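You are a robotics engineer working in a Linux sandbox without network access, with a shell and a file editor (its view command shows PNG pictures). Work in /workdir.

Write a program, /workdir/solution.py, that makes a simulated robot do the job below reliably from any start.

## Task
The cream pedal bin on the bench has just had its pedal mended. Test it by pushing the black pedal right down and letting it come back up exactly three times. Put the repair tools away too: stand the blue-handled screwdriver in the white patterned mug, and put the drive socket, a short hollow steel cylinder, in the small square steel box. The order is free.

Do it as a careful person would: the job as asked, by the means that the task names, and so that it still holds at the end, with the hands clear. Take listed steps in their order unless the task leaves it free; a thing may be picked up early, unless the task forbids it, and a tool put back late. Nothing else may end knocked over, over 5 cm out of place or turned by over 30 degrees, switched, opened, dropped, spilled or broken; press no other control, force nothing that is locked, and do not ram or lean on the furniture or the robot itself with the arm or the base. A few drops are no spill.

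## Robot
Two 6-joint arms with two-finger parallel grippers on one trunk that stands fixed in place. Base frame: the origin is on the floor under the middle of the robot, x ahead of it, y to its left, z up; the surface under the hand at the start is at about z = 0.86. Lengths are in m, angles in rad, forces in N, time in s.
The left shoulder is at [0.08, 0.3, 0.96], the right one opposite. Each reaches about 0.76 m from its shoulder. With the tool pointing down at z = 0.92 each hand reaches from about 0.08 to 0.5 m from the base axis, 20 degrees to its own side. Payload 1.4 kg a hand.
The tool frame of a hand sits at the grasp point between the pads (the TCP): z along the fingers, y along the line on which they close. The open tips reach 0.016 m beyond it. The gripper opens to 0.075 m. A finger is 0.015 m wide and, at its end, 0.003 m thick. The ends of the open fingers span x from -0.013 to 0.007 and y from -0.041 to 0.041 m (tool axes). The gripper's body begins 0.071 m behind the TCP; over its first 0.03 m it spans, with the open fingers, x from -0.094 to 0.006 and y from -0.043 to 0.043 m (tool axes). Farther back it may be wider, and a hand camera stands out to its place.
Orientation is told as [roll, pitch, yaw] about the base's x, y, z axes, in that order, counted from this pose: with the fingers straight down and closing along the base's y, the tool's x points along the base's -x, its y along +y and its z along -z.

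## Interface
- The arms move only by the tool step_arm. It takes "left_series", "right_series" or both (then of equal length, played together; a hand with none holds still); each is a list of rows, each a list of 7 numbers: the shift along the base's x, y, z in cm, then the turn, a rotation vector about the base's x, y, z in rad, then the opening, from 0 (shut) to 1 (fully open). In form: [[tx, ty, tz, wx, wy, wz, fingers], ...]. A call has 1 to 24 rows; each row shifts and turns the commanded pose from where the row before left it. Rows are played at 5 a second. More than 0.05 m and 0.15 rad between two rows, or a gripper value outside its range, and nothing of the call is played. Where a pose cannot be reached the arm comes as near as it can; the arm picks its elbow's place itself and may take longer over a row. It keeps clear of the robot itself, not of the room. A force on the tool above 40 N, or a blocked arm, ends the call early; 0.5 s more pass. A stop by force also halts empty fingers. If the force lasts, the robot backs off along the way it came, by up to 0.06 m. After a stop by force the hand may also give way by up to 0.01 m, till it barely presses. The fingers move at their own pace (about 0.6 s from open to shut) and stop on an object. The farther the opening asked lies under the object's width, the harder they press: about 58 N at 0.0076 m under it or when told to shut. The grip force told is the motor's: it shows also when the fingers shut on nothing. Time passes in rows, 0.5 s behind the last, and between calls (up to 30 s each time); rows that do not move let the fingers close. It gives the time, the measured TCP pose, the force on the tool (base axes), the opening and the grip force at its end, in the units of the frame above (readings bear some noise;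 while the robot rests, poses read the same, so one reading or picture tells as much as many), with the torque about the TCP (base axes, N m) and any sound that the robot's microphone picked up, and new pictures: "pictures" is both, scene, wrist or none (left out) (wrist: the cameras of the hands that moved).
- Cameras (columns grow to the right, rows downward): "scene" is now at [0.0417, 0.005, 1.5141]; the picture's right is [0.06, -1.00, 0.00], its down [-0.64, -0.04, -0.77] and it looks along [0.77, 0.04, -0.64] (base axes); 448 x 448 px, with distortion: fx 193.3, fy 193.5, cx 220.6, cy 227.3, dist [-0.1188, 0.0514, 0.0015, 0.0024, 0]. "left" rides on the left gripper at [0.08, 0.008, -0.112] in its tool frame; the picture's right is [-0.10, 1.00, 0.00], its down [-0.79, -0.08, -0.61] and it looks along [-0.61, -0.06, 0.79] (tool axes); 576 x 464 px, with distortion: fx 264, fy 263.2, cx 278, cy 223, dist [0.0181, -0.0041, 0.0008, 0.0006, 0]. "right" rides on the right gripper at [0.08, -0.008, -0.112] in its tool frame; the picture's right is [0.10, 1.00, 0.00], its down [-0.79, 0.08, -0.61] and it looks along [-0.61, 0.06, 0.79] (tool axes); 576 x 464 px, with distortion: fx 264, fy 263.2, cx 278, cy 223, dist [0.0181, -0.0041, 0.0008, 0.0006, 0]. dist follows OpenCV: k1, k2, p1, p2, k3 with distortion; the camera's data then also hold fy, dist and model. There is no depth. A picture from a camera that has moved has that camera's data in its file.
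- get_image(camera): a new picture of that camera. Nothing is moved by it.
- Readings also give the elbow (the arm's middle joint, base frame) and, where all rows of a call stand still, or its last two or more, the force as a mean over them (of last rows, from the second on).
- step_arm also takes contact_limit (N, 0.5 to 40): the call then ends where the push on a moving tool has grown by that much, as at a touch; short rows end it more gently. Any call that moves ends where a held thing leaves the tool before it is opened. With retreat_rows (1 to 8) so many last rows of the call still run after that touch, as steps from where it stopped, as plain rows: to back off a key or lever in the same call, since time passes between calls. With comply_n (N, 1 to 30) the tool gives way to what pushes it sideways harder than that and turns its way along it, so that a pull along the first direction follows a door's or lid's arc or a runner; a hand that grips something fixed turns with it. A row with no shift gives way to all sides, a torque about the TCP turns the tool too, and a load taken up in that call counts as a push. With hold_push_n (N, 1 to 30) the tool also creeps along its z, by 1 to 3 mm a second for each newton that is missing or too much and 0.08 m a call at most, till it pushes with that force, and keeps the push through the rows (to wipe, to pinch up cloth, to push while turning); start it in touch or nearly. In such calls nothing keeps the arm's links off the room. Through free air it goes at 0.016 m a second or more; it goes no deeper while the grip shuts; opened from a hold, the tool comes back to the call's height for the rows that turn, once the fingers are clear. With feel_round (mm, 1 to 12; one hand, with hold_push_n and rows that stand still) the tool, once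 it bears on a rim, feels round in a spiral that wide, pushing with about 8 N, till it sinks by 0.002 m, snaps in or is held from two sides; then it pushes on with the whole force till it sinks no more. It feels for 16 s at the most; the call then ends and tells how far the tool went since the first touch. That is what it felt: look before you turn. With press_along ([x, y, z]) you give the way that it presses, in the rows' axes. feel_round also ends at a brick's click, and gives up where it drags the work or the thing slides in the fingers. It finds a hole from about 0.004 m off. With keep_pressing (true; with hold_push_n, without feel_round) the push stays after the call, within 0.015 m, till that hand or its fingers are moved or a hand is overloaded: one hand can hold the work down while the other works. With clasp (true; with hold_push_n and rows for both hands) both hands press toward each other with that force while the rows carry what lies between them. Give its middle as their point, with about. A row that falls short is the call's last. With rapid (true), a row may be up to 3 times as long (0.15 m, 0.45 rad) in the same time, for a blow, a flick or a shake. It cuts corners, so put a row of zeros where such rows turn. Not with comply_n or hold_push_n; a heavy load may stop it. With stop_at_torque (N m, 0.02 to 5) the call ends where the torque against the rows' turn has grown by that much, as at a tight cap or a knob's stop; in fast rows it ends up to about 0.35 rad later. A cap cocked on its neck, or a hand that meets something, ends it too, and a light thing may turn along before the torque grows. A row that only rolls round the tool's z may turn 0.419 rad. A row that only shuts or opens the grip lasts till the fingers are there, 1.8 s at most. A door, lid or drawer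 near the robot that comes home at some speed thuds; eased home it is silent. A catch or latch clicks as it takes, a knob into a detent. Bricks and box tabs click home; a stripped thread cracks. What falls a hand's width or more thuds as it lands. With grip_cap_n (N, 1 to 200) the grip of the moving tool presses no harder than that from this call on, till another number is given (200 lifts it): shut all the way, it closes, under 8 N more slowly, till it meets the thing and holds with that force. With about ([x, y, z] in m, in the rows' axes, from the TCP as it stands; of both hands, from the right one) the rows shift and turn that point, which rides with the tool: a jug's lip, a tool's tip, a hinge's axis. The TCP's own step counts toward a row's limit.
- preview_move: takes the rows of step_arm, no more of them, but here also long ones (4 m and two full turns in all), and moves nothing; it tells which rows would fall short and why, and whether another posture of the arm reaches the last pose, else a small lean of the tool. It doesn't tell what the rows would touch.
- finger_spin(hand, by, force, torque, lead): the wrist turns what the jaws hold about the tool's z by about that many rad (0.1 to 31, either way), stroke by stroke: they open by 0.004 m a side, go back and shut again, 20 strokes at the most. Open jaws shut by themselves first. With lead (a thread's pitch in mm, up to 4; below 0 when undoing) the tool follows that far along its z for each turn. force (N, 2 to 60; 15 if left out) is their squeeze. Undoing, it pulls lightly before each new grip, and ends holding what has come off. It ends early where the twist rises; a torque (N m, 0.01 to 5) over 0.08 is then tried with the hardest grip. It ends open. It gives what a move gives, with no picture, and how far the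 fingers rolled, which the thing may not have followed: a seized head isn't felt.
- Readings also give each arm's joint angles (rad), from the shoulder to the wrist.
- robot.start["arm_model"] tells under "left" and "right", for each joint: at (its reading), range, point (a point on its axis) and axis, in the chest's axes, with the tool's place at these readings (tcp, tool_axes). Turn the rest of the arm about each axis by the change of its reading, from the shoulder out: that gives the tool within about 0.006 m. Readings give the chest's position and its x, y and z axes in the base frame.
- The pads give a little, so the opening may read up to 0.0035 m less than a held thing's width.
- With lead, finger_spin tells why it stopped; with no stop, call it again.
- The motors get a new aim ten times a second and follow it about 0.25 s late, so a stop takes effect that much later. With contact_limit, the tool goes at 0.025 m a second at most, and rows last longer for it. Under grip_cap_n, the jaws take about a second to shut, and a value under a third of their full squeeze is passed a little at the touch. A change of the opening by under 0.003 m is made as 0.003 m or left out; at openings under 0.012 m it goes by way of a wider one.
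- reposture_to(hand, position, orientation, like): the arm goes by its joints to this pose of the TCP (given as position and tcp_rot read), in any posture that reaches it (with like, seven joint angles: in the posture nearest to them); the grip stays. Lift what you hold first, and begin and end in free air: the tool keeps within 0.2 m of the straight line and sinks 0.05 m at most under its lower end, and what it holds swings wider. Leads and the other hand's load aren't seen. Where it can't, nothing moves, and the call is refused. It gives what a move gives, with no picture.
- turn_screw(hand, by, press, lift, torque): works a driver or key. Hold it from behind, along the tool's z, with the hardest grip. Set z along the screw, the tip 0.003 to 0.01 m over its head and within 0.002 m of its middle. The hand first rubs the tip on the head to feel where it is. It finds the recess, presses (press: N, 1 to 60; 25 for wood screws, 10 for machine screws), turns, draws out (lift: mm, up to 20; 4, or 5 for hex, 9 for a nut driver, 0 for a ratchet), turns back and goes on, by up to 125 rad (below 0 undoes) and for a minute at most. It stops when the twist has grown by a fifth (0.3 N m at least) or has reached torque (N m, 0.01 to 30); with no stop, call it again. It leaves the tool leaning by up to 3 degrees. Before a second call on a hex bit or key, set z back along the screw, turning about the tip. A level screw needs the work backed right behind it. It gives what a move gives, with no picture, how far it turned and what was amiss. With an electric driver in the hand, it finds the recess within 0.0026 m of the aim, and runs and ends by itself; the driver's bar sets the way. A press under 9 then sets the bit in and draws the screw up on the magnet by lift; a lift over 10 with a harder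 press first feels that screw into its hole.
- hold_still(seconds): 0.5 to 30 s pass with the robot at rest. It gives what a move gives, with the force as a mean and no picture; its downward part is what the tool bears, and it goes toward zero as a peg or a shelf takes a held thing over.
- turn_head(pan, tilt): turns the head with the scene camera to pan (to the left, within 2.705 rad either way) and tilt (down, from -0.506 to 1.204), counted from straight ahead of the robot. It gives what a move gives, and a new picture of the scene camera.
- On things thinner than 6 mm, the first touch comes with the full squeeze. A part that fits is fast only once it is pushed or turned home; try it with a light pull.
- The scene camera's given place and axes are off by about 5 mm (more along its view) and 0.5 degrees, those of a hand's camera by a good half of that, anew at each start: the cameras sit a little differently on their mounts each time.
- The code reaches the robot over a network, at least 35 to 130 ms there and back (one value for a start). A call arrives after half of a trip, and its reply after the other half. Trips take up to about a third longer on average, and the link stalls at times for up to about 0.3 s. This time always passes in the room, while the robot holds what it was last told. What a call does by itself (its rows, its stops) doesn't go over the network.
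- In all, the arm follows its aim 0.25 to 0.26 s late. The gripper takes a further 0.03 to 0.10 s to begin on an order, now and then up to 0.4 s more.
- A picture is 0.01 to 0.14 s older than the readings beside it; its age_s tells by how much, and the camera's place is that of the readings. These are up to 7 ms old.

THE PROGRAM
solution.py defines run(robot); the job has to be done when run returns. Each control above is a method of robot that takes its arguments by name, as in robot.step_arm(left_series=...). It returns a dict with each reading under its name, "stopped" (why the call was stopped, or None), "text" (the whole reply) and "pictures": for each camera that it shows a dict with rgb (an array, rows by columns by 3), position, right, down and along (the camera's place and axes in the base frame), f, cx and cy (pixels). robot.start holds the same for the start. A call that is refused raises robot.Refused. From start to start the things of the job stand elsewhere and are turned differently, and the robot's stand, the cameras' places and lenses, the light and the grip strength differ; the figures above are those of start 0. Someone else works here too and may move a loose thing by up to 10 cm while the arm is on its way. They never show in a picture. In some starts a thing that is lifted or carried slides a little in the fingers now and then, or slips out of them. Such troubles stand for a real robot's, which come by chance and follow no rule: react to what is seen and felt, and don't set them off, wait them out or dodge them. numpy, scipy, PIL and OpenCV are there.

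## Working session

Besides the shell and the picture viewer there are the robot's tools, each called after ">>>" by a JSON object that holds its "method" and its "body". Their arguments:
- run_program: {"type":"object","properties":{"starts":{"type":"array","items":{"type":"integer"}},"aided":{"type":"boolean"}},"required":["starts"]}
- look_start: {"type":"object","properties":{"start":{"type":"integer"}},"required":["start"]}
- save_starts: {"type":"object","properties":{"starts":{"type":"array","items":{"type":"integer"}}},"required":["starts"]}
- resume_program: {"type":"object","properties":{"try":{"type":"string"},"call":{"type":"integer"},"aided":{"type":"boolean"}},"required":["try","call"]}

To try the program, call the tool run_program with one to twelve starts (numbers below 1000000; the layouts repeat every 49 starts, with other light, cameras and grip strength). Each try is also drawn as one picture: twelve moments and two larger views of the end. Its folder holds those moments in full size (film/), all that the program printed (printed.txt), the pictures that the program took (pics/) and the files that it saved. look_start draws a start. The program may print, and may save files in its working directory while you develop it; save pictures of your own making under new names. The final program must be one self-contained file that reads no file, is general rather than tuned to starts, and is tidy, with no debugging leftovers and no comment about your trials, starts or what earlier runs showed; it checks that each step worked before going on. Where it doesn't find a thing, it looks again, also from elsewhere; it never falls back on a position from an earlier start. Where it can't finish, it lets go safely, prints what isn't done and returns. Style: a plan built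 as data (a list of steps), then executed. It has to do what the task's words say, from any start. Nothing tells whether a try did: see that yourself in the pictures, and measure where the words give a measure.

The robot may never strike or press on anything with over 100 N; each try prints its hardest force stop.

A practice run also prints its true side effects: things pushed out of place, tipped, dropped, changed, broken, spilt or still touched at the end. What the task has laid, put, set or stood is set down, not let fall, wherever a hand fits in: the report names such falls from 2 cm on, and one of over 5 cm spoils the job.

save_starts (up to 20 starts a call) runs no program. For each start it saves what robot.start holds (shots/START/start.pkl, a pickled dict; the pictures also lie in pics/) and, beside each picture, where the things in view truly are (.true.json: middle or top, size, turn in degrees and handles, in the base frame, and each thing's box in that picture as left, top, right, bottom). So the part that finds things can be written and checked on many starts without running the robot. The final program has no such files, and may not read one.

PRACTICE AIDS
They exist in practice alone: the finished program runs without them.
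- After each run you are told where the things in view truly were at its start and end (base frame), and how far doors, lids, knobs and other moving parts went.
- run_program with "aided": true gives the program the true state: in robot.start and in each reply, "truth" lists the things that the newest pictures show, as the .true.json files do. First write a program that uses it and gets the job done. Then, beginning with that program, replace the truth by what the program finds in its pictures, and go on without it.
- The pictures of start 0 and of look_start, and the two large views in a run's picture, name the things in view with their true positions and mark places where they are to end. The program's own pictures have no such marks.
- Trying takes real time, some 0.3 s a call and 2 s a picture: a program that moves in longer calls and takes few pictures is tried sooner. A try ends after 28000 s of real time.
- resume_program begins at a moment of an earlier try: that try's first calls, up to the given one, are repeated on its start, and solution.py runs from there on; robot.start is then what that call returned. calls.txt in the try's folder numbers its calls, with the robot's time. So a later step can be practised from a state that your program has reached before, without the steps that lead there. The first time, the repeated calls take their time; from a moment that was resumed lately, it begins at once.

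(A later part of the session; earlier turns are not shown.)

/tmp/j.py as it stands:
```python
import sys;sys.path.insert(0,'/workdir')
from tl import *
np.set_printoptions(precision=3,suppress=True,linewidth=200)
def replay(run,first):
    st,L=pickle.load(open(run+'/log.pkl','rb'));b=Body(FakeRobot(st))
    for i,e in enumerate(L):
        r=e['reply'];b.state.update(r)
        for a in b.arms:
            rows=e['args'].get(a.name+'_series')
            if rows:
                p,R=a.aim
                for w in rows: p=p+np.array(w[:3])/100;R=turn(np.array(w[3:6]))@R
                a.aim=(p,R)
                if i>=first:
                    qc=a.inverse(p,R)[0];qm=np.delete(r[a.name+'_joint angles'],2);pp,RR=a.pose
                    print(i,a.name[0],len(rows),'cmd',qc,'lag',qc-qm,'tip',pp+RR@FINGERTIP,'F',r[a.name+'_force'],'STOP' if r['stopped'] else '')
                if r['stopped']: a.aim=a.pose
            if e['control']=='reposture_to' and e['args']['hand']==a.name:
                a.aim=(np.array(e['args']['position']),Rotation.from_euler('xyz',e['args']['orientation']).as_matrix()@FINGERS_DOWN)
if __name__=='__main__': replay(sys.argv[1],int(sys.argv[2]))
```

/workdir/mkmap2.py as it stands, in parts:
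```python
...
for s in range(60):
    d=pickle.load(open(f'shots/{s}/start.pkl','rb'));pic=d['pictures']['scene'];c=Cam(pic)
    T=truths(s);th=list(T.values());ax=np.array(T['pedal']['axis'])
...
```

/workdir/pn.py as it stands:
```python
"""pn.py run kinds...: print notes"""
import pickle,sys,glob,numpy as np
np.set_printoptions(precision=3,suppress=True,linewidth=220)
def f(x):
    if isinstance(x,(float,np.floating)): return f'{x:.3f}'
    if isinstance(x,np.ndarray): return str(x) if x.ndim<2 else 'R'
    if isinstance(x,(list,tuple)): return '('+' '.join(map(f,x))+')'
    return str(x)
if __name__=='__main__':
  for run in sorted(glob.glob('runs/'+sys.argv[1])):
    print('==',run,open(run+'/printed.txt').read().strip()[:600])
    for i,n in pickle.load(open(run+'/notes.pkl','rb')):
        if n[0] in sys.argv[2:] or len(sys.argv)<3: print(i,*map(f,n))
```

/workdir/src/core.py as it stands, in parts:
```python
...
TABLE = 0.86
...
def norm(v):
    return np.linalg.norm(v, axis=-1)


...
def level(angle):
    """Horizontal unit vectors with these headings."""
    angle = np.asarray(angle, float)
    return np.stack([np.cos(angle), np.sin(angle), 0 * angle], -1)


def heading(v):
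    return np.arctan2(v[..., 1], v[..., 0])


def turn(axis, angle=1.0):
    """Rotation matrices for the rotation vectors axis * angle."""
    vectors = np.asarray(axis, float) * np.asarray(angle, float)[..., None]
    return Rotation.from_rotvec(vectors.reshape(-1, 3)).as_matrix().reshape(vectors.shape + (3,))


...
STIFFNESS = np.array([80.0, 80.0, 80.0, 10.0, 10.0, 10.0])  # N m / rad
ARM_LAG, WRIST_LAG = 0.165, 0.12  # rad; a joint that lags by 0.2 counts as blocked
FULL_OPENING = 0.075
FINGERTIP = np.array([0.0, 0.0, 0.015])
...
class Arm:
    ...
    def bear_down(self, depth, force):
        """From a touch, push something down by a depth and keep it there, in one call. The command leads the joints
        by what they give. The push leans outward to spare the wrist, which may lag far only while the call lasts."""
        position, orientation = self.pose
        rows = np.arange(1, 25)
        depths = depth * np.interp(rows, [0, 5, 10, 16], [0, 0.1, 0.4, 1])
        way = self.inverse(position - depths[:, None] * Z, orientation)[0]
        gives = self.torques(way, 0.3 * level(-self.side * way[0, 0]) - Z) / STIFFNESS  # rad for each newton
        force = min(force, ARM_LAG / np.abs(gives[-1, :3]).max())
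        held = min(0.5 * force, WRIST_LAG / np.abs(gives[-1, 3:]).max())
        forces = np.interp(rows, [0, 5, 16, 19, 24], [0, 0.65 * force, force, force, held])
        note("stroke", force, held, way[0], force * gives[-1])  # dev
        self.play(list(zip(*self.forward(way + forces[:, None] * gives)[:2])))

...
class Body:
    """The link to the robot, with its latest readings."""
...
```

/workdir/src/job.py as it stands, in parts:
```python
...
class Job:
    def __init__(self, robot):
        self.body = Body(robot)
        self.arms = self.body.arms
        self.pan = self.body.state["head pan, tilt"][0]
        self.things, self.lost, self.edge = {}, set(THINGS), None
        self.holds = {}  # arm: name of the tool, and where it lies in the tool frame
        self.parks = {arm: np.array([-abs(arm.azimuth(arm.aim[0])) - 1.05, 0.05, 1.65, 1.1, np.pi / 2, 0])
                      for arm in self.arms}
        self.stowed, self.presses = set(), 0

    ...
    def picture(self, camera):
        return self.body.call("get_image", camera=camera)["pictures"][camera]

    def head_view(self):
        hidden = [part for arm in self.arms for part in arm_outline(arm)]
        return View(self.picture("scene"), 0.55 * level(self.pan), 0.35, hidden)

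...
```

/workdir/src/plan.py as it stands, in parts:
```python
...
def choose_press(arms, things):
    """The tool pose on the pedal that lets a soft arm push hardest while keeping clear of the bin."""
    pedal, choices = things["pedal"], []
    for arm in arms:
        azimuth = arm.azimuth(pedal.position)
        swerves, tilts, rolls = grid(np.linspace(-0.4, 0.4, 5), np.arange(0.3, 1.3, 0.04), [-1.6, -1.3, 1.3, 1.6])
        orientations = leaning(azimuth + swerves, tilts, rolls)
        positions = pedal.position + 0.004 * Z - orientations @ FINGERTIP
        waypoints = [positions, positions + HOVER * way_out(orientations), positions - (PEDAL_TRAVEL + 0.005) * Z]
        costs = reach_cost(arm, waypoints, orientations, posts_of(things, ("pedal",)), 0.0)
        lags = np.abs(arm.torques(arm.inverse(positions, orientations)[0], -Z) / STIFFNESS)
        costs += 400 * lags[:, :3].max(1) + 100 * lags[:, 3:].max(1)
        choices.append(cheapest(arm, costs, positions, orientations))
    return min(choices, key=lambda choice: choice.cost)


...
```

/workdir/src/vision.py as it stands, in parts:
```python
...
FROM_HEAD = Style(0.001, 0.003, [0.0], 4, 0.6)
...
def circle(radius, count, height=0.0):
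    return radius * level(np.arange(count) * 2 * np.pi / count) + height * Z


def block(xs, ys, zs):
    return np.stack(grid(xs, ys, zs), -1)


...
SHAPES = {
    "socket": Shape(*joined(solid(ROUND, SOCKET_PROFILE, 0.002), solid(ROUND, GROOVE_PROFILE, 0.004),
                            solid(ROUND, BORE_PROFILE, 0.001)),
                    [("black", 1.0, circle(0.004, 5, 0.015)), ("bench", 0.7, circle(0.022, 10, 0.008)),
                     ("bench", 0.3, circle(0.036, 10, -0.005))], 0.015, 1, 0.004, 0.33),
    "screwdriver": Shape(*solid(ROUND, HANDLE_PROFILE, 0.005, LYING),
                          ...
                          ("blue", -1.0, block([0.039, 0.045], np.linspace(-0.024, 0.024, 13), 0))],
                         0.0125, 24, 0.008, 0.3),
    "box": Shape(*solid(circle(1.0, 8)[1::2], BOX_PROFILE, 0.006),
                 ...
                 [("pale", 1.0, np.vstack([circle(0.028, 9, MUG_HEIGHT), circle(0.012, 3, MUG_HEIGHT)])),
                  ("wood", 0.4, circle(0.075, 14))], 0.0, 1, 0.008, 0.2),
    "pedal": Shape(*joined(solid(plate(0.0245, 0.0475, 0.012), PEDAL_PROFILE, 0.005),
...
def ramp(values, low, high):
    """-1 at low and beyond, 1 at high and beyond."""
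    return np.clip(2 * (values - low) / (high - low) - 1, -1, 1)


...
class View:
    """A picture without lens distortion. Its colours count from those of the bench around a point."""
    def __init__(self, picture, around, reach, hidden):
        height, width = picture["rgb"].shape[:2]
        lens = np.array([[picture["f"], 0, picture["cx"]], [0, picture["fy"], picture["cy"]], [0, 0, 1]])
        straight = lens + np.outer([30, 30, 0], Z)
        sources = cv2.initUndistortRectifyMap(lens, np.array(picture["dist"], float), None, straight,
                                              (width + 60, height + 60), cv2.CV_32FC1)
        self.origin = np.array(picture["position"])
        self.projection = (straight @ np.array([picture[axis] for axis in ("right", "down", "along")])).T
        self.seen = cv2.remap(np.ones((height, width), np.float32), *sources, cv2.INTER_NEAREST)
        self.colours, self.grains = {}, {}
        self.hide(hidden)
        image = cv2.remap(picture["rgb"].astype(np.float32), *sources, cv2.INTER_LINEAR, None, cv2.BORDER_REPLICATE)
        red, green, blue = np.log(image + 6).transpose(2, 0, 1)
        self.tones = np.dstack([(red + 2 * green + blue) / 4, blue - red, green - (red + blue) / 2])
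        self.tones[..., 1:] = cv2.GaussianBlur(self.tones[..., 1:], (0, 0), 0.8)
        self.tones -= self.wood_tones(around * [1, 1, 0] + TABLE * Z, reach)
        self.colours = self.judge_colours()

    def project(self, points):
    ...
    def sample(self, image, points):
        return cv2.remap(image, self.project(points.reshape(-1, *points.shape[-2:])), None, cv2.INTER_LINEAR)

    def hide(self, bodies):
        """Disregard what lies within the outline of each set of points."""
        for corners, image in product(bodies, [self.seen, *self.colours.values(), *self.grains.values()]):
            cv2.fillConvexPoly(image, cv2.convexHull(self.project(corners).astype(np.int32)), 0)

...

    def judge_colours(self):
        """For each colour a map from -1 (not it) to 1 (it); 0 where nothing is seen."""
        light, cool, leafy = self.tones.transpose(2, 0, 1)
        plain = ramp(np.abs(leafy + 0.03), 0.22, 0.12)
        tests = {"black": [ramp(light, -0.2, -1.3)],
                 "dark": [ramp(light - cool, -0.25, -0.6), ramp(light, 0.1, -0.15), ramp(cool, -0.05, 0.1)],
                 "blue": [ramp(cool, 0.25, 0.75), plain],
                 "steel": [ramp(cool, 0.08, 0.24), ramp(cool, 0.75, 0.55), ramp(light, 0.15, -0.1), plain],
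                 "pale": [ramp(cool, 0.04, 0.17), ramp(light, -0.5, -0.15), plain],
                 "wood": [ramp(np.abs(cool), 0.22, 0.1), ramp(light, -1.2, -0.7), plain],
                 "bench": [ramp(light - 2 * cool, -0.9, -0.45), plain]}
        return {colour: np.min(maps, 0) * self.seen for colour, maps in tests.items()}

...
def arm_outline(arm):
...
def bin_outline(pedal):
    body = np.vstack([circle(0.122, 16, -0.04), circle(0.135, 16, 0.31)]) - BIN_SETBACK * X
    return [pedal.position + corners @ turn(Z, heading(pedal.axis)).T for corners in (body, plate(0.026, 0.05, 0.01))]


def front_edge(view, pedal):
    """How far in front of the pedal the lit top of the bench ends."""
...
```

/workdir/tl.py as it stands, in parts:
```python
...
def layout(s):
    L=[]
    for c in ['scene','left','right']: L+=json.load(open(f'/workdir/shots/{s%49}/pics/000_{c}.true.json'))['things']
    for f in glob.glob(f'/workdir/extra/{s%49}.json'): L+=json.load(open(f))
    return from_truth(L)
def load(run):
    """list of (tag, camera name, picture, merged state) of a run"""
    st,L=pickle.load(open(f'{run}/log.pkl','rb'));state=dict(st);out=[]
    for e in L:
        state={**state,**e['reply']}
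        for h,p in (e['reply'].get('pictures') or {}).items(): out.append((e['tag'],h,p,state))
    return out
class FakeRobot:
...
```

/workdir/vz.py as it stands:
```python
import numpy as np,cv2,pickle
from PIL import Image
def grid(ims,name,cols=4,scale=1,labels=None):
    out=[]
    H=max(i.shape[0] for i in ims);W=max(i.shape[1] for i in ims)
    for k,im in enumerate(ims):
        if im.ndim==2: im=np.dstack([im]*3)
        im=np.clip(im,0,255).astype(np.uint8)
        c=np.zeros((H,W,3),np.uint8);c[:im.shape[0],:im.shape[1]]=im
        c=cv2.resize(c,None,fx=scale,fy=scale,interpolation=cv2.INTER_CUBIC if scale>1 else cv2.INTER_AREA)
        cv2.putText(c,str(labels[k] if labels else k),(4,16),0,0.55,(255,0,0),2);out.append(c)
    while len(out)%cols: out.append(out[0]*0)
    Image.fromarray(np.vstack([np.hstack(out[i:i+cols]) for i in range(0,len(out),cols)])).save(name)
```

View /workdir/viz/a.png

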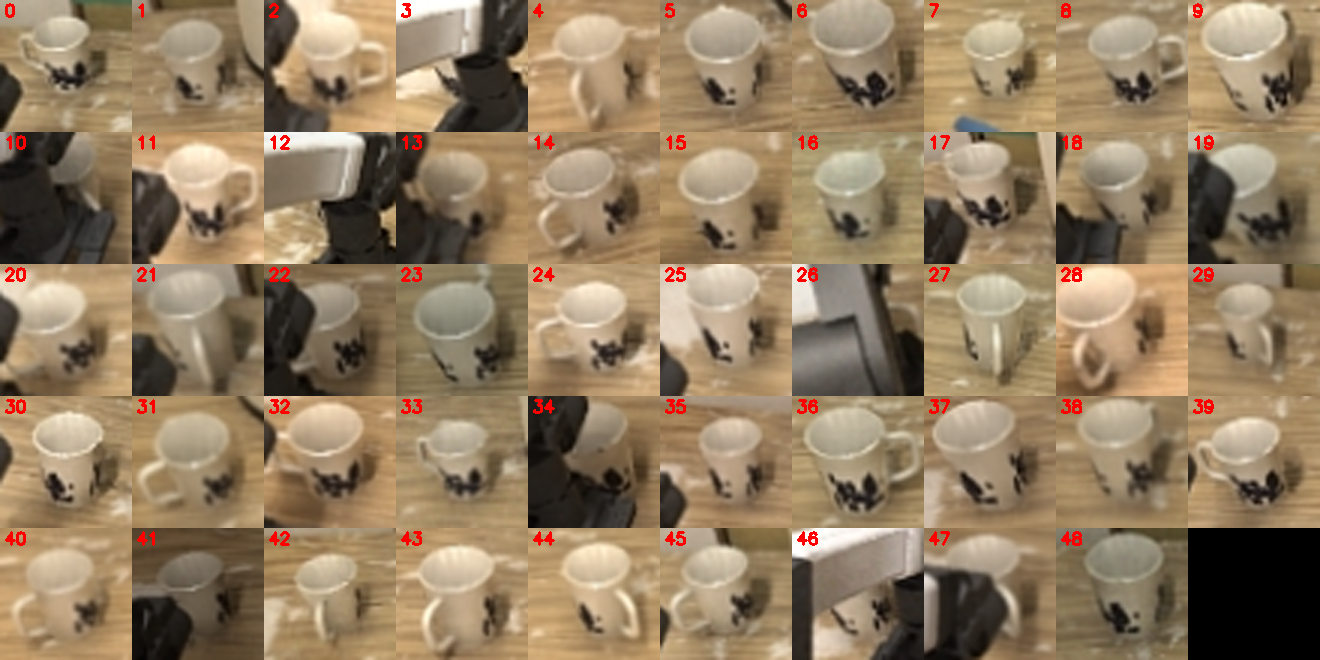

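>>> {"method": "save_starts", "body": {"starts": [60,61,62,63,64,65,66,67,68,69,70,71,72,73,74,75,76,77,78,79]}}

```text
shots/60: start.pkl, pics/000_scene.true.json, pics/000_right.true.json, pics/000_left.true.json
shots/61: start.pkl, pics/000_scene.true.json, pics/000_right.true.json, pics/000_left.true.json
shots/62: start.pkl, pics/000_scene.true.json, pics/000_right.true.json, pics/000_left.true.json
shots/63: start.pkl, pics/000_scene.true.json, pics/000_right.true.json, pics/000_left.true.json
shots/64: start.pkl, pics/000_scene.true.json, pics/000_right.true.json, pics/000_left.true.json
shots/65: start.pkl, pics/000_scene.true.json, pics/000_right.true.json, pics/000_left.true.json
shots/66: start.pkl, pics/000_scene.true.json, pics/000_right.true.json, pics/000_left.true.json
shots/67: start.pkl, pics/000_scene.true.json, pics/000_right.true.json, pics/000_left.true.json
shots/68: start.pkl, pics/000_scene.true.json, pics/000_right.true.json, pics/000_left.true.json
shots/69: start.pkl, pics/000_scene.true.json, pics/000_right.true.json, pics/000_left.true.json
shots/70: start.pkl, pics/000_scene.true.json, pics/000_right.true.json, pics/000_left.true.json
shots/71: start.pkl, pics/000_scene.true.json, pics/000_right.true.json, pics/000_left.true.json
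shots/72: start.pkl, pics/000_scene.true.json, pics/000_right.true.json, pics/000_left.true.json
shots/73: start.pkl, pics/000_scene.true.json, pics/000_right.true.json, pics/000_left.true.json
shots/74: start.pkl, pics/000_scene.true.json, pics/000_right.true.json, pics/000_left.true.json
shots/75: start.pkl, pics/000_scene.true.json, pics/000_right.true.json, pics/000_left.true.json
shots/76: start.pkl, pics/000_scene.true.json, pics/000_right.true.json, pics/000_left.true.json
shots/77: start.pkl, pics/000_scene.true.json, pics/000_right.true.json, pics/000_left.true.json
shots/78: start.pkl, pics/000_scene.true.json, pics/000_right.true.json, pics/000_left.true.json
shots/79: start.pkl, pics/000_scene.true.json, pics/000_right.true.json, pics/000_left.true.json
```

>>> {"method": "save_starts", "body": {"starts": [80,81,82,83,84,85,86,87,88,89,90,91,92,93,94,95,96,97,102,119]}}

```text
shots/80: start.pkl, pics/000_scene.true.json, pics/000_right.true.json, pics/000_left.true.json
shots/81: start.pkl, pics/000_scene.true.json, pics/000_right.true.json, pics/000_left.true.json
shots/82: start.pkl, pics/000_scene.true.json, pics/000_right.true.json, pics/000_left.true.json
shots/83: start.pkl, pics/000_scene.true.json, pics/000_right.true.json, pics/000_left.true.json
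shots/84: start.pkl, pics/000_scene.true.json, pics/000_right.true.json, pics/000_left.true.json
shots/85: start.pkl, pics/000_scene.true.json, pics/000_right.true.json, pics/000_left.true.json
shots/86: start.pkl, pics/000_scene.true.json, pics/000_right.true.json, pics/000_left.true.json
shots/87: start.pkl, pics/000_scene.true.json, pics/000_right.true.json, pics/000_left.true.json
shots/88: start.pkl, pics/000_scene.true.json, pics/000_right.true.json, pics/000_left.true.json
shots/89: start.pkl, pics/000_scene.true.json, pics/000_right.true.json, pics/000_left.true.json
shots/90: start.pkl, pics/000_scene.true.json, pics/000_right.true.json, pics/000_left.true.json
shots/91: start.pkl, pics/000_scene.true.json, pics/000_right.true.json, pics/000_left.true.json
shots/92: start.pkl, pics/000_scene.true.json, pics/000_right.true.json, pics/000_left.true.json
shots/93: start.pkl, pics/000_scene.true.json, pics/000_right.true.json, pics/000_left.true.json
shots/94: start.pkl, pics/000_scene.true.json, pics/000_right.true.json, pics/000_left.true.json
shots/95: start.pkl, pics/000_scene.true.json, pics/000_right.true.json, pics/000_left.true.json
shots/96: start.pkl, pics/000_scene.true.json, pics/000_right.true.json, pics/000_left.true.json
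shots/97: start.pkl, pics/000_scene.true.json, pics/000_right.true.json, pics/000_left.true.json
shots/102: start.pkl, pics/000_scene.true.json, pics/000_right.true.json, pics/000_left.true.json
shots/119: start.pkl, pics/000_scene.true.json, pics/000_right.true.json, pics/000_left.true.json
```

>>> {"method": "run_program", "body": {"starts": [19,43,29,22,26], "aided": true}}

```text
start 19: the program ran to its end; ended at 37 s after 25 calls; force stops 0; side effects: none; picture: runs/024_start19/film.png
truly, at the start (base frame, m): pedal middle [0.75, -0.037, 0.899], turned to -0.0 degrees (shut 0.0, open 6.0); 70 mm blue screwdriver middle [0.578, 0.166, 0.873], turned 114.0 degrees; site mug top [0.647, 0.327, 0.866], turned 102.0 degrees; 19 mm drive socket middle [0.68, -0.014, 0.875], turned 146.0 degrees; steel back box top [0.582, -0.279, 0.863], turned 85.0 degrees; steel back box middle [0.582, -0.279, 0.872], turned 85.0 degrees; patterned mug middle [0.643, 0.345, 0.913], turned 102.0 degrees; stud finder middle [0.66, 0.62, 0.874], turned -80.0 degrees; voltage pen middle [0.811, -0.375, 0.87], turned 85.0 degrees; voltage pen switch middle [0.806, -0.428, 0.884], turned to -0.0 degrees (shut 0.0, open 40.0)
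truly, at the end (base frame, m): pedal middle [0.75, -0.037, 0.899], turned to -0.0 degrees (shut 0.0, open 6.0); 70 mm blue screwdriver middle [0.578, 0.166, 0.873], turned 114.0 degrees; site mug top [0.647, 0.327, 0.866], turned 102.0 degrees; 19 mm drive socket middle [0.68, -0.014, 0.875], turned 146.0 degrees; steel back box top [0.582, -0.279, 0.863], turned 85.0 degrees; pedal bin middle [0.9, -0.037, 1.032], turned -90.0 degrees; steel back box middle [0.582, -0.279, 0.872], turned 85.0 degrees; pedal bin lid middle [0.899, -0.037, 1.223], turned to -0.0 degrees (shut 0.0, open 94.0); voltage pen middle [0.811, -0.375, 0.87], turned 85.0 degrees; patterned mug middle [0.643, 0.345, 0.913], turned 102.0 degrees; voltage pen switch middle [0.806, -0.428, 0.884], turned to -0.0 degrees (shut 0.0, open 40.0)
truly, parts that move: pedal turns from 0 (shut) to 6 (open) degrees: -0 at the start, -0 to 6.5 on the way, -0 at the end; voltage pen switch turns from 0 (shut) to 40 (open) degrees: -0 at the start, -0 to -0 on the way, -0 at the end; pedal bin lid turns from 0 (shut) to 94 (open) degrees: -0 at the start, -0 to 34.6 on the way, -0 at the end
All done.

start 43: the program ran to its end; ended at 42 s after 22 calls; force stops 0; side effects: none; picture: runs/024_start43/film.png
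truly, at the start (base frame, m): pedal middle [0.734, -0.05, 0.899], turned to -0.0 degrees (shut 0.0, open 6.0); 70 mm blue screwdriver middle [0.531, 0.094, 0.873], turned 46.0 degrees; site mug top [0.748, 0.239, 0.866], turned 160.0 degrees; 19 mm drive socket middle [0.663, -0.097, 0.875], turned 82.0 degrees; steel back box top [0.571, -0.235, 0.863], turned 118.0 degrees; steel back box middle [0.571, -0.235, 0.872], turned 118.0 degrees; stud finder middle [0.51, 0.57, 0.874], turned -80.0 degrees; patterned mug middle [0.73, 0.245, 0.913], turned 160.0 degrees; voltage pen middle [0.795, -0.388, 0.87], turned 85.0 degrees; voltage pen switch middle [0.79, -0.441, 0.884], turned to -0.0 degrees (shut 0.0, open 40.0)
truly, at the end (base frame, m): pedal middle [0.734, -0.05, 0.899], turned to -0.0 degrees (shut 0.0, open 6.0); 70 mm blue screwdriver middle [0.531, 0.094, 0.873], turned 46.0 degrees; site mug top [0.748, 0.239, 0.866], turned 160.0 degrees; 19 mm drive socket middle [0.663, -0.097, 0.875], turned 82.0 degrees; steel back box top [0.571, -0.235, 0.863], turned 118.0 degrees; stud finder switch middle [0.508, 0.57, 0.893], turned to -0.0 degrees (shut 0.0, open 40.0); stud finder middle [0.51, 0.57, 0.874], turned -80.0 degrees; extractor nozzle middle [0.451, 0.877, 0.889], turned 1.0 degrees
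truly, parts that move: pedal turns from 0 (shut) to 6 (open) degrees: -0 at the start, -0 to 4.7 on the way, -0 at the end; voltage pen switch turns from 0 (shut) to 40 (open) degrees: -0 at the start, -0 to -0 on the way, -0 at the end; stud finder switch turns from 0 (shut) to 40 (open) degrees: -0 at the start, -0 to -0 on the way, -0 at the end; pedal bin lid turns from 0 (shut) to 94 (open) degrees: -0 at the start, -0 to -0 on the way, -0 at the end; wall screw slides from 0 (shut) to 20 (open) mm: 0 at the start, 0 to 0 on the way, 0 at the end
first press of the pedal: stopped in row 24 (right hand): the arm was blocked (hand on something outside); the commanded pose is now the measured one
Not done: first press of the pedal

start 29: the program ran to its end; ended at 33 s after 21 calls; force stops 0; side effects: none; picture: runs/024_start29/film.png
truly, at the start (base frame, m): pedal middle [0.672, 0.0, 0.899], turned to -0.0 degrees (shut 0.0, open 6.0); 70 mm blue screwdriver middle [0.416, 0.196, 0.873], turned -75.0 degrees; site mug top [0.761, 0.289, 0.866], turned -137.0 degrees; 19 mm drive socket middle [0.556, -0.061, 0.875], turned 57.0 degrees; steel back box top [0.628, -0.237, 0.863], turned 83.0 degrees; steel back box middle [0.628, -0.237, 0.872], turned 83.0 degrees; voltage pen middle [0.733, -0.338, 0.87], turned 85.0 degrees; patterned mug middle [0.747, 0.276, 0.913], turned -137.0 degrees
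truly, at the end (base frame, m): pedal middle [0.672, 0.0, 0.899], turned to -0.0 degrees (shut 0.0, open 6.0); 70 mm blue screwdriver middle [0.416, 0.196, 0.873], turned -75.0 degrees; site mug top [0.761, 0.289, 0.866], turned -137.0 degrees; 19 mm drive socket middle [0.556, -0.061, 0.875], turned 57.0 degrees; steel back box top [0.628, -0.237, 0.863], turned 83.0 degrees; pedal bin middle [0.822, 0.0, 1.032], turned -90.0 degrees; steel back box middle [0.628, -0.237, 0.872], turned 83.0 degrees; patterned mug middle [0.747, 0.276, 0.913], turned -137.0 degrees; pedal bin lid middle [0.821, 0.0, 1.223], turned to -0.0 degrees (shut 0.0, open 94.0); voltage pen middle [0.733, -0.338, 0.87], turned 85.0 degrees
truly, parts that move: pedal turns from 0 (shut) to 6 (open) degrees: -0 at the start, -0 to 6.5 on the way, -0 at the end; pedal bin lid turns from 0 (shut) to 94 (open) degrees: -0 at the start, -0 to 1.3 on the way, -0 at the end
All done.

start 22: the program ran to its end; ended at 31 s after 20 calls; force stops 0; side effects: none; picture: runs/024_start22/film.png
truly, at the start (base frame, m): pedal middle [0.55, 0.089, 0.899], turned to -0.0 degrees (shut 0.0, open 6.0); 70 mm blue screwdriver middle [0.451, 0.249, 0.873], turned 82.0 degrees; site mug top [0.632, 0.331, 0.866], turned 129.0 degrees; 19 mm drive socket middle [0.378, 0.05, 0.875], turned -136.0 degrees; steel back box top [0.469, -0.038, 0.863], turned 73.0 degrees; voltage pen middle [0.611, -0.249, 0.87], turned 85.0 degrees; patterned mug middle [0.62, 0.345, 0.913], turned 129.0 degrees; steel back box middle [0.469, -0.038, 0.872], turned 73.0 degrees; stud finder middle [0.46, 0.57, 0.874], turned -80.0 degrees; pedal bin middle [0.7, 0.089, 1.032], turned -90.0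 degrees
truly, at the end (base frame, m): pedal middle [0.55, 0.089, 0.899], turned to -0.0 degrees (shut 0.0, open 6.0); 70 mm blue screwdriver middle [0.451, 0.249, 0.873], turned 82.0 degrees; 19 mm drive socket middle [0.378, 0.05, 0.875], turned -136.0 degrees; steel back box top [0.469, -0.038, 0.863], turned 73.0 degrees; pedal bin middle [0.7, 0.089, 1.032], turned -90.0 degrees; steel back box middle [0.469, -0.038, 0.872], turned 73.0 degrees; patterned mug middle [0.62, 0.345, 0.913], turned 129.0 degrees; pedal bin lid middle [0.699, 0.089, 1.223], turned to -0.0 degrees (shut 0.0, open 94.0); voltage pen middle [0.611, -0.249, 0.87], turned 85.0 degrees
truly, parts that move: pedal turns from 0 (shut) to 6 (open) degrees: -0 at the start, -0 to 6.5 on the way, -0 at the end; laser stand crank turns from 0 (shut) to 1080 (open) degrees: -0 at the start, -0 to -0 on the way, -0 at the end; pedal bin lid turns from 0 (shut) to 94 (open) degrees: -0 at the start, -0 to 12.8 on the way, -0 at the end
All done.

start 26: the program ran to its end; ended at 36 s after 23 calls; force stops 0; side effects: none; picture: runs/024_start26/film.png
truly, at the start (base frame, m): pedal middle [0.449, 0.47, 0.899], turned to -0.0 degrees (shut 0.0, open 6.0); 70 mm blue screwdriver middle [0.233, 0.498, 0.873], turned -150.0 degrees; site mug top [0.295, 0.769, 0.866], turned -51.0 degrees; 19 mm drive socket middle [0.484, 0.337, 0.875], turned 130.0 degrees; steel back box top [0.525, 0.15, 0.863], turned 51.0 degrees; patterned mug middle [0.307, 0.754, 0.913], turned -51.0 degrees; stud finder switch middle [-0.008, 0.798, 0.893], turned to -0.0 degrees (shut 0.0, open 40.0); stud finder middle [-0.007, 0.799, 0.874], turned -35.0 degrees; pedal bin middle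 [0.555, 0.576, 1.032], turned -45.0 degrees
truly, at the end (base frame, m): pedal middle [0.449, 0.47, 0.899], turned to -0.0 degrees (shut 0.0, open 6.0); 19 mm drive socket middle [0.484, 0.337, 0.875], turned 130.0 degrees; steel back box top [0.525, 0.15, 0.863], turned 51.0 degrees; pedal bin middle [0.555, 0.576, 1.032], turned -45.0 degrees; pedal bin lid middle [0.554, 0.576, 1.223], turned to -0.0 degrees (shut 0.0, open 94.0); steel back box middle [0.525, 0.15, 0.872], turned 51.0 degrees; patterned mug middle [0.307, 0.754, 0.913], turned -51.0 degrees; voltage pen middle [0.731, 0.275, 0.87], turned 130.0 degrees
truly, parts that move: pedal turns from 0 (shut) to 6 (open) degrees: -0 at the start, -0 to 6.5 on the way, -0 at the end; stud finder switch turns from 0 (shut) to 40 (open) degrees: -0 at the start, -0 to -0 on the way, -0 at the end; pedal bin lid turns from 0 (shut) to 94 (open) degrees: -0 at the start, -0 to 26.6 on the way, -0 at the end
All done.
```

```bash
cd /workdir; python pn.py '022*' stroke push lid released spot
```

```text
(no output)
```

```bash
cd /workdir; python pn.py '024*' stroke push lid released spot; python /tmp/j.py runs/024_start43 14 | grep -B3 STOP | cut -c1-200
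python - <<'E'
import sys;sys.path.insert(0,'/workdir')
from tl import *
from vz import grid as G
ims=[]
for s in (43,19,29):
    L=load(f'runs/024_start{s}');P=[p['rgb'] for t,h,p,st in L if h!='scene'];ims+=P[-2:]
    S=[p['rgb'] for t,h,p,st in L if h=='scene'];ims+=S[-2:-1]
G(ims,'viz/a.png',3,0.7)
E
```

```text
== runs/024_start19 All done.
7 spot pedal (0.469 [ 0.756 -0.036  0.915] R)
10 spot pedal (0.470 [ 0.755 -0.037  0.916] R)
12 spot pedal (0.442 [ 0.749 -0.036  0.917] R)
19 stroke 18.500 5.940 [ 0.295  1.145  0.859 -0.079  1.506  1.274] [-0.004  0.162  0.098  0.374  0.063 -0.066]
20 push [ 0.001 -0.001 -0.03 ] [ 0.001  0.048  0.039  0.117  0.021 -0.028] click
21 lid -0.975
24 released clickthud
25 lid 0.683
== runs/024_start22 All done.
7 spot pedal (0.492 [0.557 0.088 0.886] R)
9 spot pedal (0.360 [0.557 0.088 0.89 ] R)
14 stroke 18.500 9.250 [ 0.537  0.816  1.012  0.884  1.801 -0.825] [ 0.005  0.114  0.057  0.008 -0.139  0.022]
15 push [-0.002 -0.003 -0.029] [-0.002  0.062  0.027  0.002 -0.066  0.012] click
16 lid -1.038
19 released clickthud
20 lid 0.685
== runs/024_start26 All done.
8 spot pedal (0.559 [0.457 0.47  0.905] R)
10 spot pedal (0.394 [0.454 0.472 0.906] R)
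17 stroke 18.500 9.250 [-0.232  0.357  1.728  0.642  1.839 -0.771] [ 0.005  0.087  0.047 -0.003 -0.149  0.023]
18 push [ 0.001 -0.001 -0.029] [-0.001  0.049  0.022 -0.    -0.075  0.015] click
19 lid -1.025
22 released clickthud
23 lid 0.752
== runs/024_start29 All done.
7 spot pedal (0.521 [ 0.677 -0.011  0.915] R)
9 spot pedal (0.399 [ 0.676 -0.01   0.915] R)
15 stroke 18.500 8.902 [ 0.502  1.083  0.675  0.54   1.479 -1.397] [ 0.002  0.151  0.088  0.249 -0.044  0.043]
16 push [ 0.005 -0.003 -0.03 ] [ 0.     0.065  0.036  0.163 -0.023  0.034] click
17 lid -1.007
20 released clickthud
21 lid 0.583
== runs/024_start43 first press of the pedal: stopped in row 24 (right hand): the arm was blocked (hand on something outside); the commanded pose is now the measured one
Not done: first press of the pedal
7 spot pedal (0.432 [ 0.751 -0.039  0.896] R)
10 spot pedal (0.439 [ 0.736 -0.048  0.904] R)
12 spot pedal (0.346 [ 0.74  -0.051  0.901] R)
18 stroke 18.500 6.328 [ 0.482  1.166  0.911 -0.131  1.868 -1.473] [ 0.007  0.157  0.093  0.351 -0.113  0.068]
14 r 2 cmd [ 0.477  1.178  0.916 -0.113  1.862 -1.476] lag [-0.005  0.016  0.01  -0.003 -0.006 -0.005] tip [ 0.744 -0.05   0.908] F [0.2, 0.2, 3.0] 
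15 r 2 cmd [ 0.477  1.188  0.92  -0.128  1.862 -1.476] lag [-0.005  0.022  0.007  0.01  -0.006 -0.005] tip [ 0.744 -0.049  0.908] F [6.0, 3.2, 2.2] 
16 r 1 cmd [ 0.477  1.169  0.912 -0.101  1.862 -1.476] lag [-0.005  0.005  0.001  0.028 -0.006 -0.003] tip [ 0.744 -0.049  0.908] F [-5.9, -2.9, 0.4] 
18 r 24 cmd [ 0.484  1.274  0.959 -0.082  1.83  -1.45 ] lag [ 0.004  0.052  0.032  0.18  -0.024  0.023] tip [ 0.75  -0.045  0.89 ] F [-1.7, -0.8, -0.2] STOP
```

View /workdir/viz/a.png

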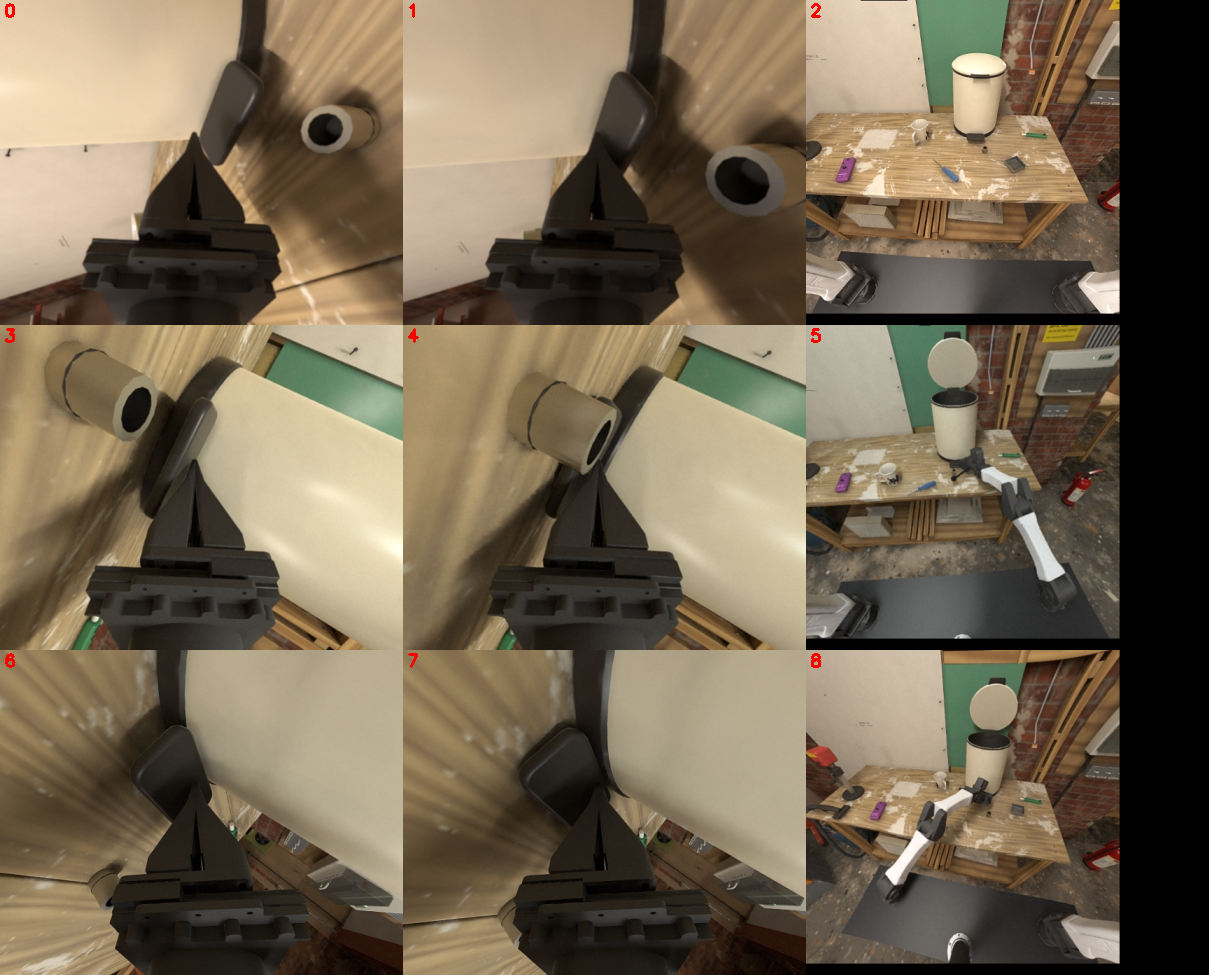

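```bash
cd /workdir; python - <<'E'
s=open('src/core.py').read()
s=s.replace('ARM_LAG, WRIST_LAG = 0.165, 0.12','ARM_LAG, WRIST_LAG = 0.165, 0.075')
s=s.replace("0.3 * level(-self.side * way[0, 0])","0.27 * level(-self.side * way[0, 0])").replace("held = min(0.5 * force,","held = min(0.4 * force,")
open('src/core.py','w').write(s)
s=open('src/plan.py').read()
s=s.replace("positions = pedal.position + 0.004 * Z - orientations @ FINGERTIP","positions = pedal.position + 0.005 * pedal.axis + 0.004 * Z - orientations @ FINGERTIP")
open('src/plan.py','w').write(s)
E
cat > es.py <<'E'
"""head-camera evaluation"""
import sys;sys.path.insert(0,'/workdir')
from tl import *
import vision
from vision import *
import re
def head_set():
    out=[]
    for d in sorted(glob.glob('/workdir/shots/*'),key=lambda d:int(d.split('/')[-1])):
        st=pickle.load(open(d+'/start.pkl','rb'));out.append((d.split('/')[-1],int(d.split('/')[-1]),st['pictures']['scene'],{k:v for k,v in st.items() if k!='pictures'}))
    seen=set()
    for run in sorted(glob.glob('/workdir/runs/*')):
        n,s=map(int,re.findall(r'\d+',run.split('/')[-1]))
        if n<17 or s in seen or not os.path.exists(run+'/log.pkl'): continue
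        seen.add(s);t,h,p,st=load(run)[0];out.append((f'r{s}',s,p,{k:v for k,v in st.items() if k!='pictures'}))
    return out
def head_view(s,p,st,hide=True):
    b=Body(FakeRobot(st));pan=st['head pan, tilt'][0]
    v=View(p,0.55*level(pan),0.35,[x for a in b.arms for x in arm_outline(a)]);T=layout(s)
    if hide:
        pedal=T['pedal'];edge=front_edge(v,pedal)
        v.hide(bin_outline(pedal)+[pedal.position+block([edge,edge+0.35],[-0.7,0.7],-0.044)@turn(Z,heading(pedal.axis)).T])
    return v,T,pan
def score(item,name):
    tag,s,p,st=item;v,T,pan=head_view(s,p,st,name!='pedal');sh=SHAPES[name]
    if name not in T: return None
    t=T[name];vis=v.sample(v.seen,t.position+sh.edges[:,0]@turn(Z,heading(t.axis)).T).mean()
    fits=v.fits(name,FROM_HEAD,0.55*level(pan)+(TABLE+sh.rest)*Z,0.6)
    ok=lambda f:norm((f.position-t.position)[:2])<0.028 and (name not in('screwdriver','pedal') or f.orientation[:,0]@t.axis>0.9)
    bad=[f for f in fits if not ok(f)]
    return tag,vis,max([f.score for f in fits if ok(f)]+[0]),max([f.score for f in bad]+[0]),(bad[0].position[:2]-T['pedal'].position[:2]).round(2) if bad else None
def report(name,S):
    R=[r for r in (score(i,name) for i in S) if r];V=[r for r in R if r[1]>0.93]
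    tr=np.array([r[2] for r in V]);fa=np.array([r[3] for r in R])
    print(name,len(V),'true',np.percentile(tr,[0,3,10,50]).round(2),'false',np.percentile(fa,[50,90,97,100]).round(2))
    print('  worst margin',[(r[0],round(r[2],2).item() if r[2] else 0,round(float(r[3]),2)) for r in sorted(V,key=lambda r:r[2]-r[3])[:7]])
    print('  worst false',[(r[0],round(float(r[3]),2),r[4].tolist()) for r in sorted(R,key=lambda r:-r[3])[:5]])
if __name__=='__main__':
    S=head_set()
    for name in sys.argv[1:]: report(name,S)
E
time (python es.py mug box > /tmp/o1 & python es.py socket pedal screwdriver > /tmp/o2; wait); cat /tmp/o1 /tmp/o2
```

```text
mug 86 true [0.   0.   0.22 0.3 ] false [0.14 0.18 0.2  0.35]
  worst margin [('50', 0, 0.35), ('17', 0, 0.33), ('0', 0, 0.3), ('r46', 0, 0.16), ('96', 0.19, 0.14), ('63', 0.23, 0.17), ('21', 0.23, 0.17)]
  worst false [('50', 0.35, [0.08, 0.18]), ('17', 0.33, [0.15, 0.23]), ('0', 0.3, [0.17, 0.27]), ('67', 0.2, [0.12, -0.36]), ('1', 0.2, [0.09, -0.3])]
box 50 true [0.22 0.28 0.32 0.4 ] false [0.05 0.08 0.1  0.12]
  worst margin [('54', 0.22, 0.02), ('58', 0.33, 0.11), ('73', 0.31, 0.06), ('24', 0.27, 0.02), ('79', 0.3, 0.04), ('66', 0.32, 0.05), ('17', 0.33, 0.05)]
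  worst false [('63', 0.12, [0.14, 0.54]), ('58', 0.11, [0.16, -0.36]), ('77', 0.1, [-0.67, -0.02]), ('61', 0.1, [-0.64, -0.05]), ('53', 0.09, [-0.63, 0.0])]
socket 92 true [0.34 0.43 0.49 0.6 ] false [0.13 0.2  0.22 0.25]
  worst margin [('31', 0.34, 0.2), ('40', 0.45, 0.24), ('r19', 0.38, 0.1), ('19', 0.36, 0.07), ('76', 0.47, 0.18), ('r46', 0.48, 0.17), ('80', 0.49, 0.18)]
  worst false [('63', 0.25, [0.07, 0.2]), ('79', 0.25, [-0.18, 0.36]), ('40', 0.24, [0.02, 0.24]), ('r30', 0.23, [-0.3, 0.28]), ('70', 0.22, [-0.35, 0.26])]
pedal 111 true [0.42 0.43 0.45 0.48] false [0.   0.12 0.16 0.18]
  worst margin [('93', 0.47, 0.18), ('r19', 0.46, 0.16), ('r44', 0.5, 0.18), ('75', 0.45, 0.12), ('66', 0.48, 0.14), ('94', 0.47, 0.12), ('119', 0.53, 0.17)]
  worst false [('93', 0.18, [0.08, 0.47]), ('r44', 0.18, [0.1, 0.48]), ('119', 0.17, [0.1, 0.35]), ('r19', 0.16, [-0.32, 0.38]), ('17', 0.14, [0.03, -0.33])]
screwdriver 73 true [0.25 0.39 0.46 0.6 ] false [0.32 0.38 0.4  0.44]
  worst margin [('61', 0.25, 0.23), ('12', 0.3, 0.28), ('26', 0.38, 0.31), ('r26', 0.46, 0.39), ('85', 0.45, 0.37), ('18', 0.46, 0.37), ('67', 0.46, 0.37)]
  worst false [('9', 0.44, [-0.16, 0.26]), ('68', 0.43, [-0.17, 0.19]), ('81', 0.41, [-0.16, 0.21]), ('22', 0.41, [-0.11, 0.11]), ('71', 0.4, [-0.11, 0.11])]
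real	7m11.636s
user	8m43.412s
sys	0m10.011s
```

```bash
cd /workdir; python - <<'E'
s=open('src/vision.py').read()
s=s.replace('''                  ("wood", 0.4, circle(0.075, 14))], 0.0, 1, 0.008, 0.2),''','''                  ("patterned", 0.4, np.vstack([circle(0.022, 8, -0.002), circle(0.022, 7, 0.012)])),
                  ("wood", 0.25, circle(0.075, 14))], 0.0, 1, 0.008, 0.2),''')
s=s.replace('''        self.colours = self.judge_colours()
''','''        self.colours = self.judge_colours(picture["f"] * 0.014 / norm(around - self.origin))
''')
s=s.replace('''    def judge_colours(self):
        """For each colour a map from -1 (not it) to 1 (it); 0 where nothing is seen."""
''','''    def judge_colours(self, patch):
        """For each colour a map from -1 (not it) to 1 (it); 0 where nothing is seen. A pattern has black and
        white within a patch of so many pixels."""
''')
s=s.replace('''        tests = {"black"''','''        near = np.ones((2 * round(patch) + 1,) * 2, np.uint8)
        darkest, lightest = cv2.erode(light * self.seen, near), cv2.dilate(light, near)
        tests = {"patterned": [ramp(darkest, -0.35, -0.9), ramp(lightest, -0.7, -0.3)],
                 "black"''')
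s=s.replace("View(p,","View(p,")
s=s.replace("0.0125, 24, 0.008, 0.3)","0.0125, 24, 0.008, 0.22)")
open('src/vision.py','w').write(s)
s=open('es.py').read()
s=s.replace("[:2])<0.028 and","[:2])<0.045 and").replace("R=[r for r in (score(i,name) for i in S) if r]","from multiprocessing import Pool;cv2.setNumThreads(0);R=[r for r in Pool(2).starmap(score,[(i,name) for i in S]) if r]")
s=s.replace("out.append((d.split('/')[-1],int(d.split('/')[-1]),st['pictures']['scene']","out.append((d.split('/')[-1],int(d.split('/')[-1]),st['pictures']['scene']").replace("0.55*level(pan),0.35","0.55*level(pan)+TABLE*Z,0.35")
open('es.py','w').write(s)
s=open('src/job.py').read()
s=s.replace('0.55 * level(self.pan), 0.35, hidden','0.55 * level(self.pan) + TABLE * Z, 0.35, hidden')
open('src/job.py','w').write(s)
E
export OMP_NUM_THREADS=1 OPENBLAS_NUM_THREADS=1; time python es.py mug
```

```text
mug 86 true [0.08 0.16 0.18 0.29] false [0.1  0.13 0.15 0.17]
  worst margin [('r46', 0.08, 0.08), ('28', 0.19, 0.15), ('4', 0.15, 0.11), ('70', 0.16, 0.1), ('r41', 0.17, 0.11), ('7', 0.16, 0.1), ('92', 0.17, 0.11)]
  worst false [('78', 0.17, [0.09, -0.36]), ('50', 0.17, [0.1, -0.33]), ('1', 0.16, [0.09, -0.31]), ('28', 0.15, [-0.01, 0.46]), ('77', 0.15, [-0.02, 0.45])]
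real	0m25.012s
user	0m42.403s
sys	0m3.126s
```

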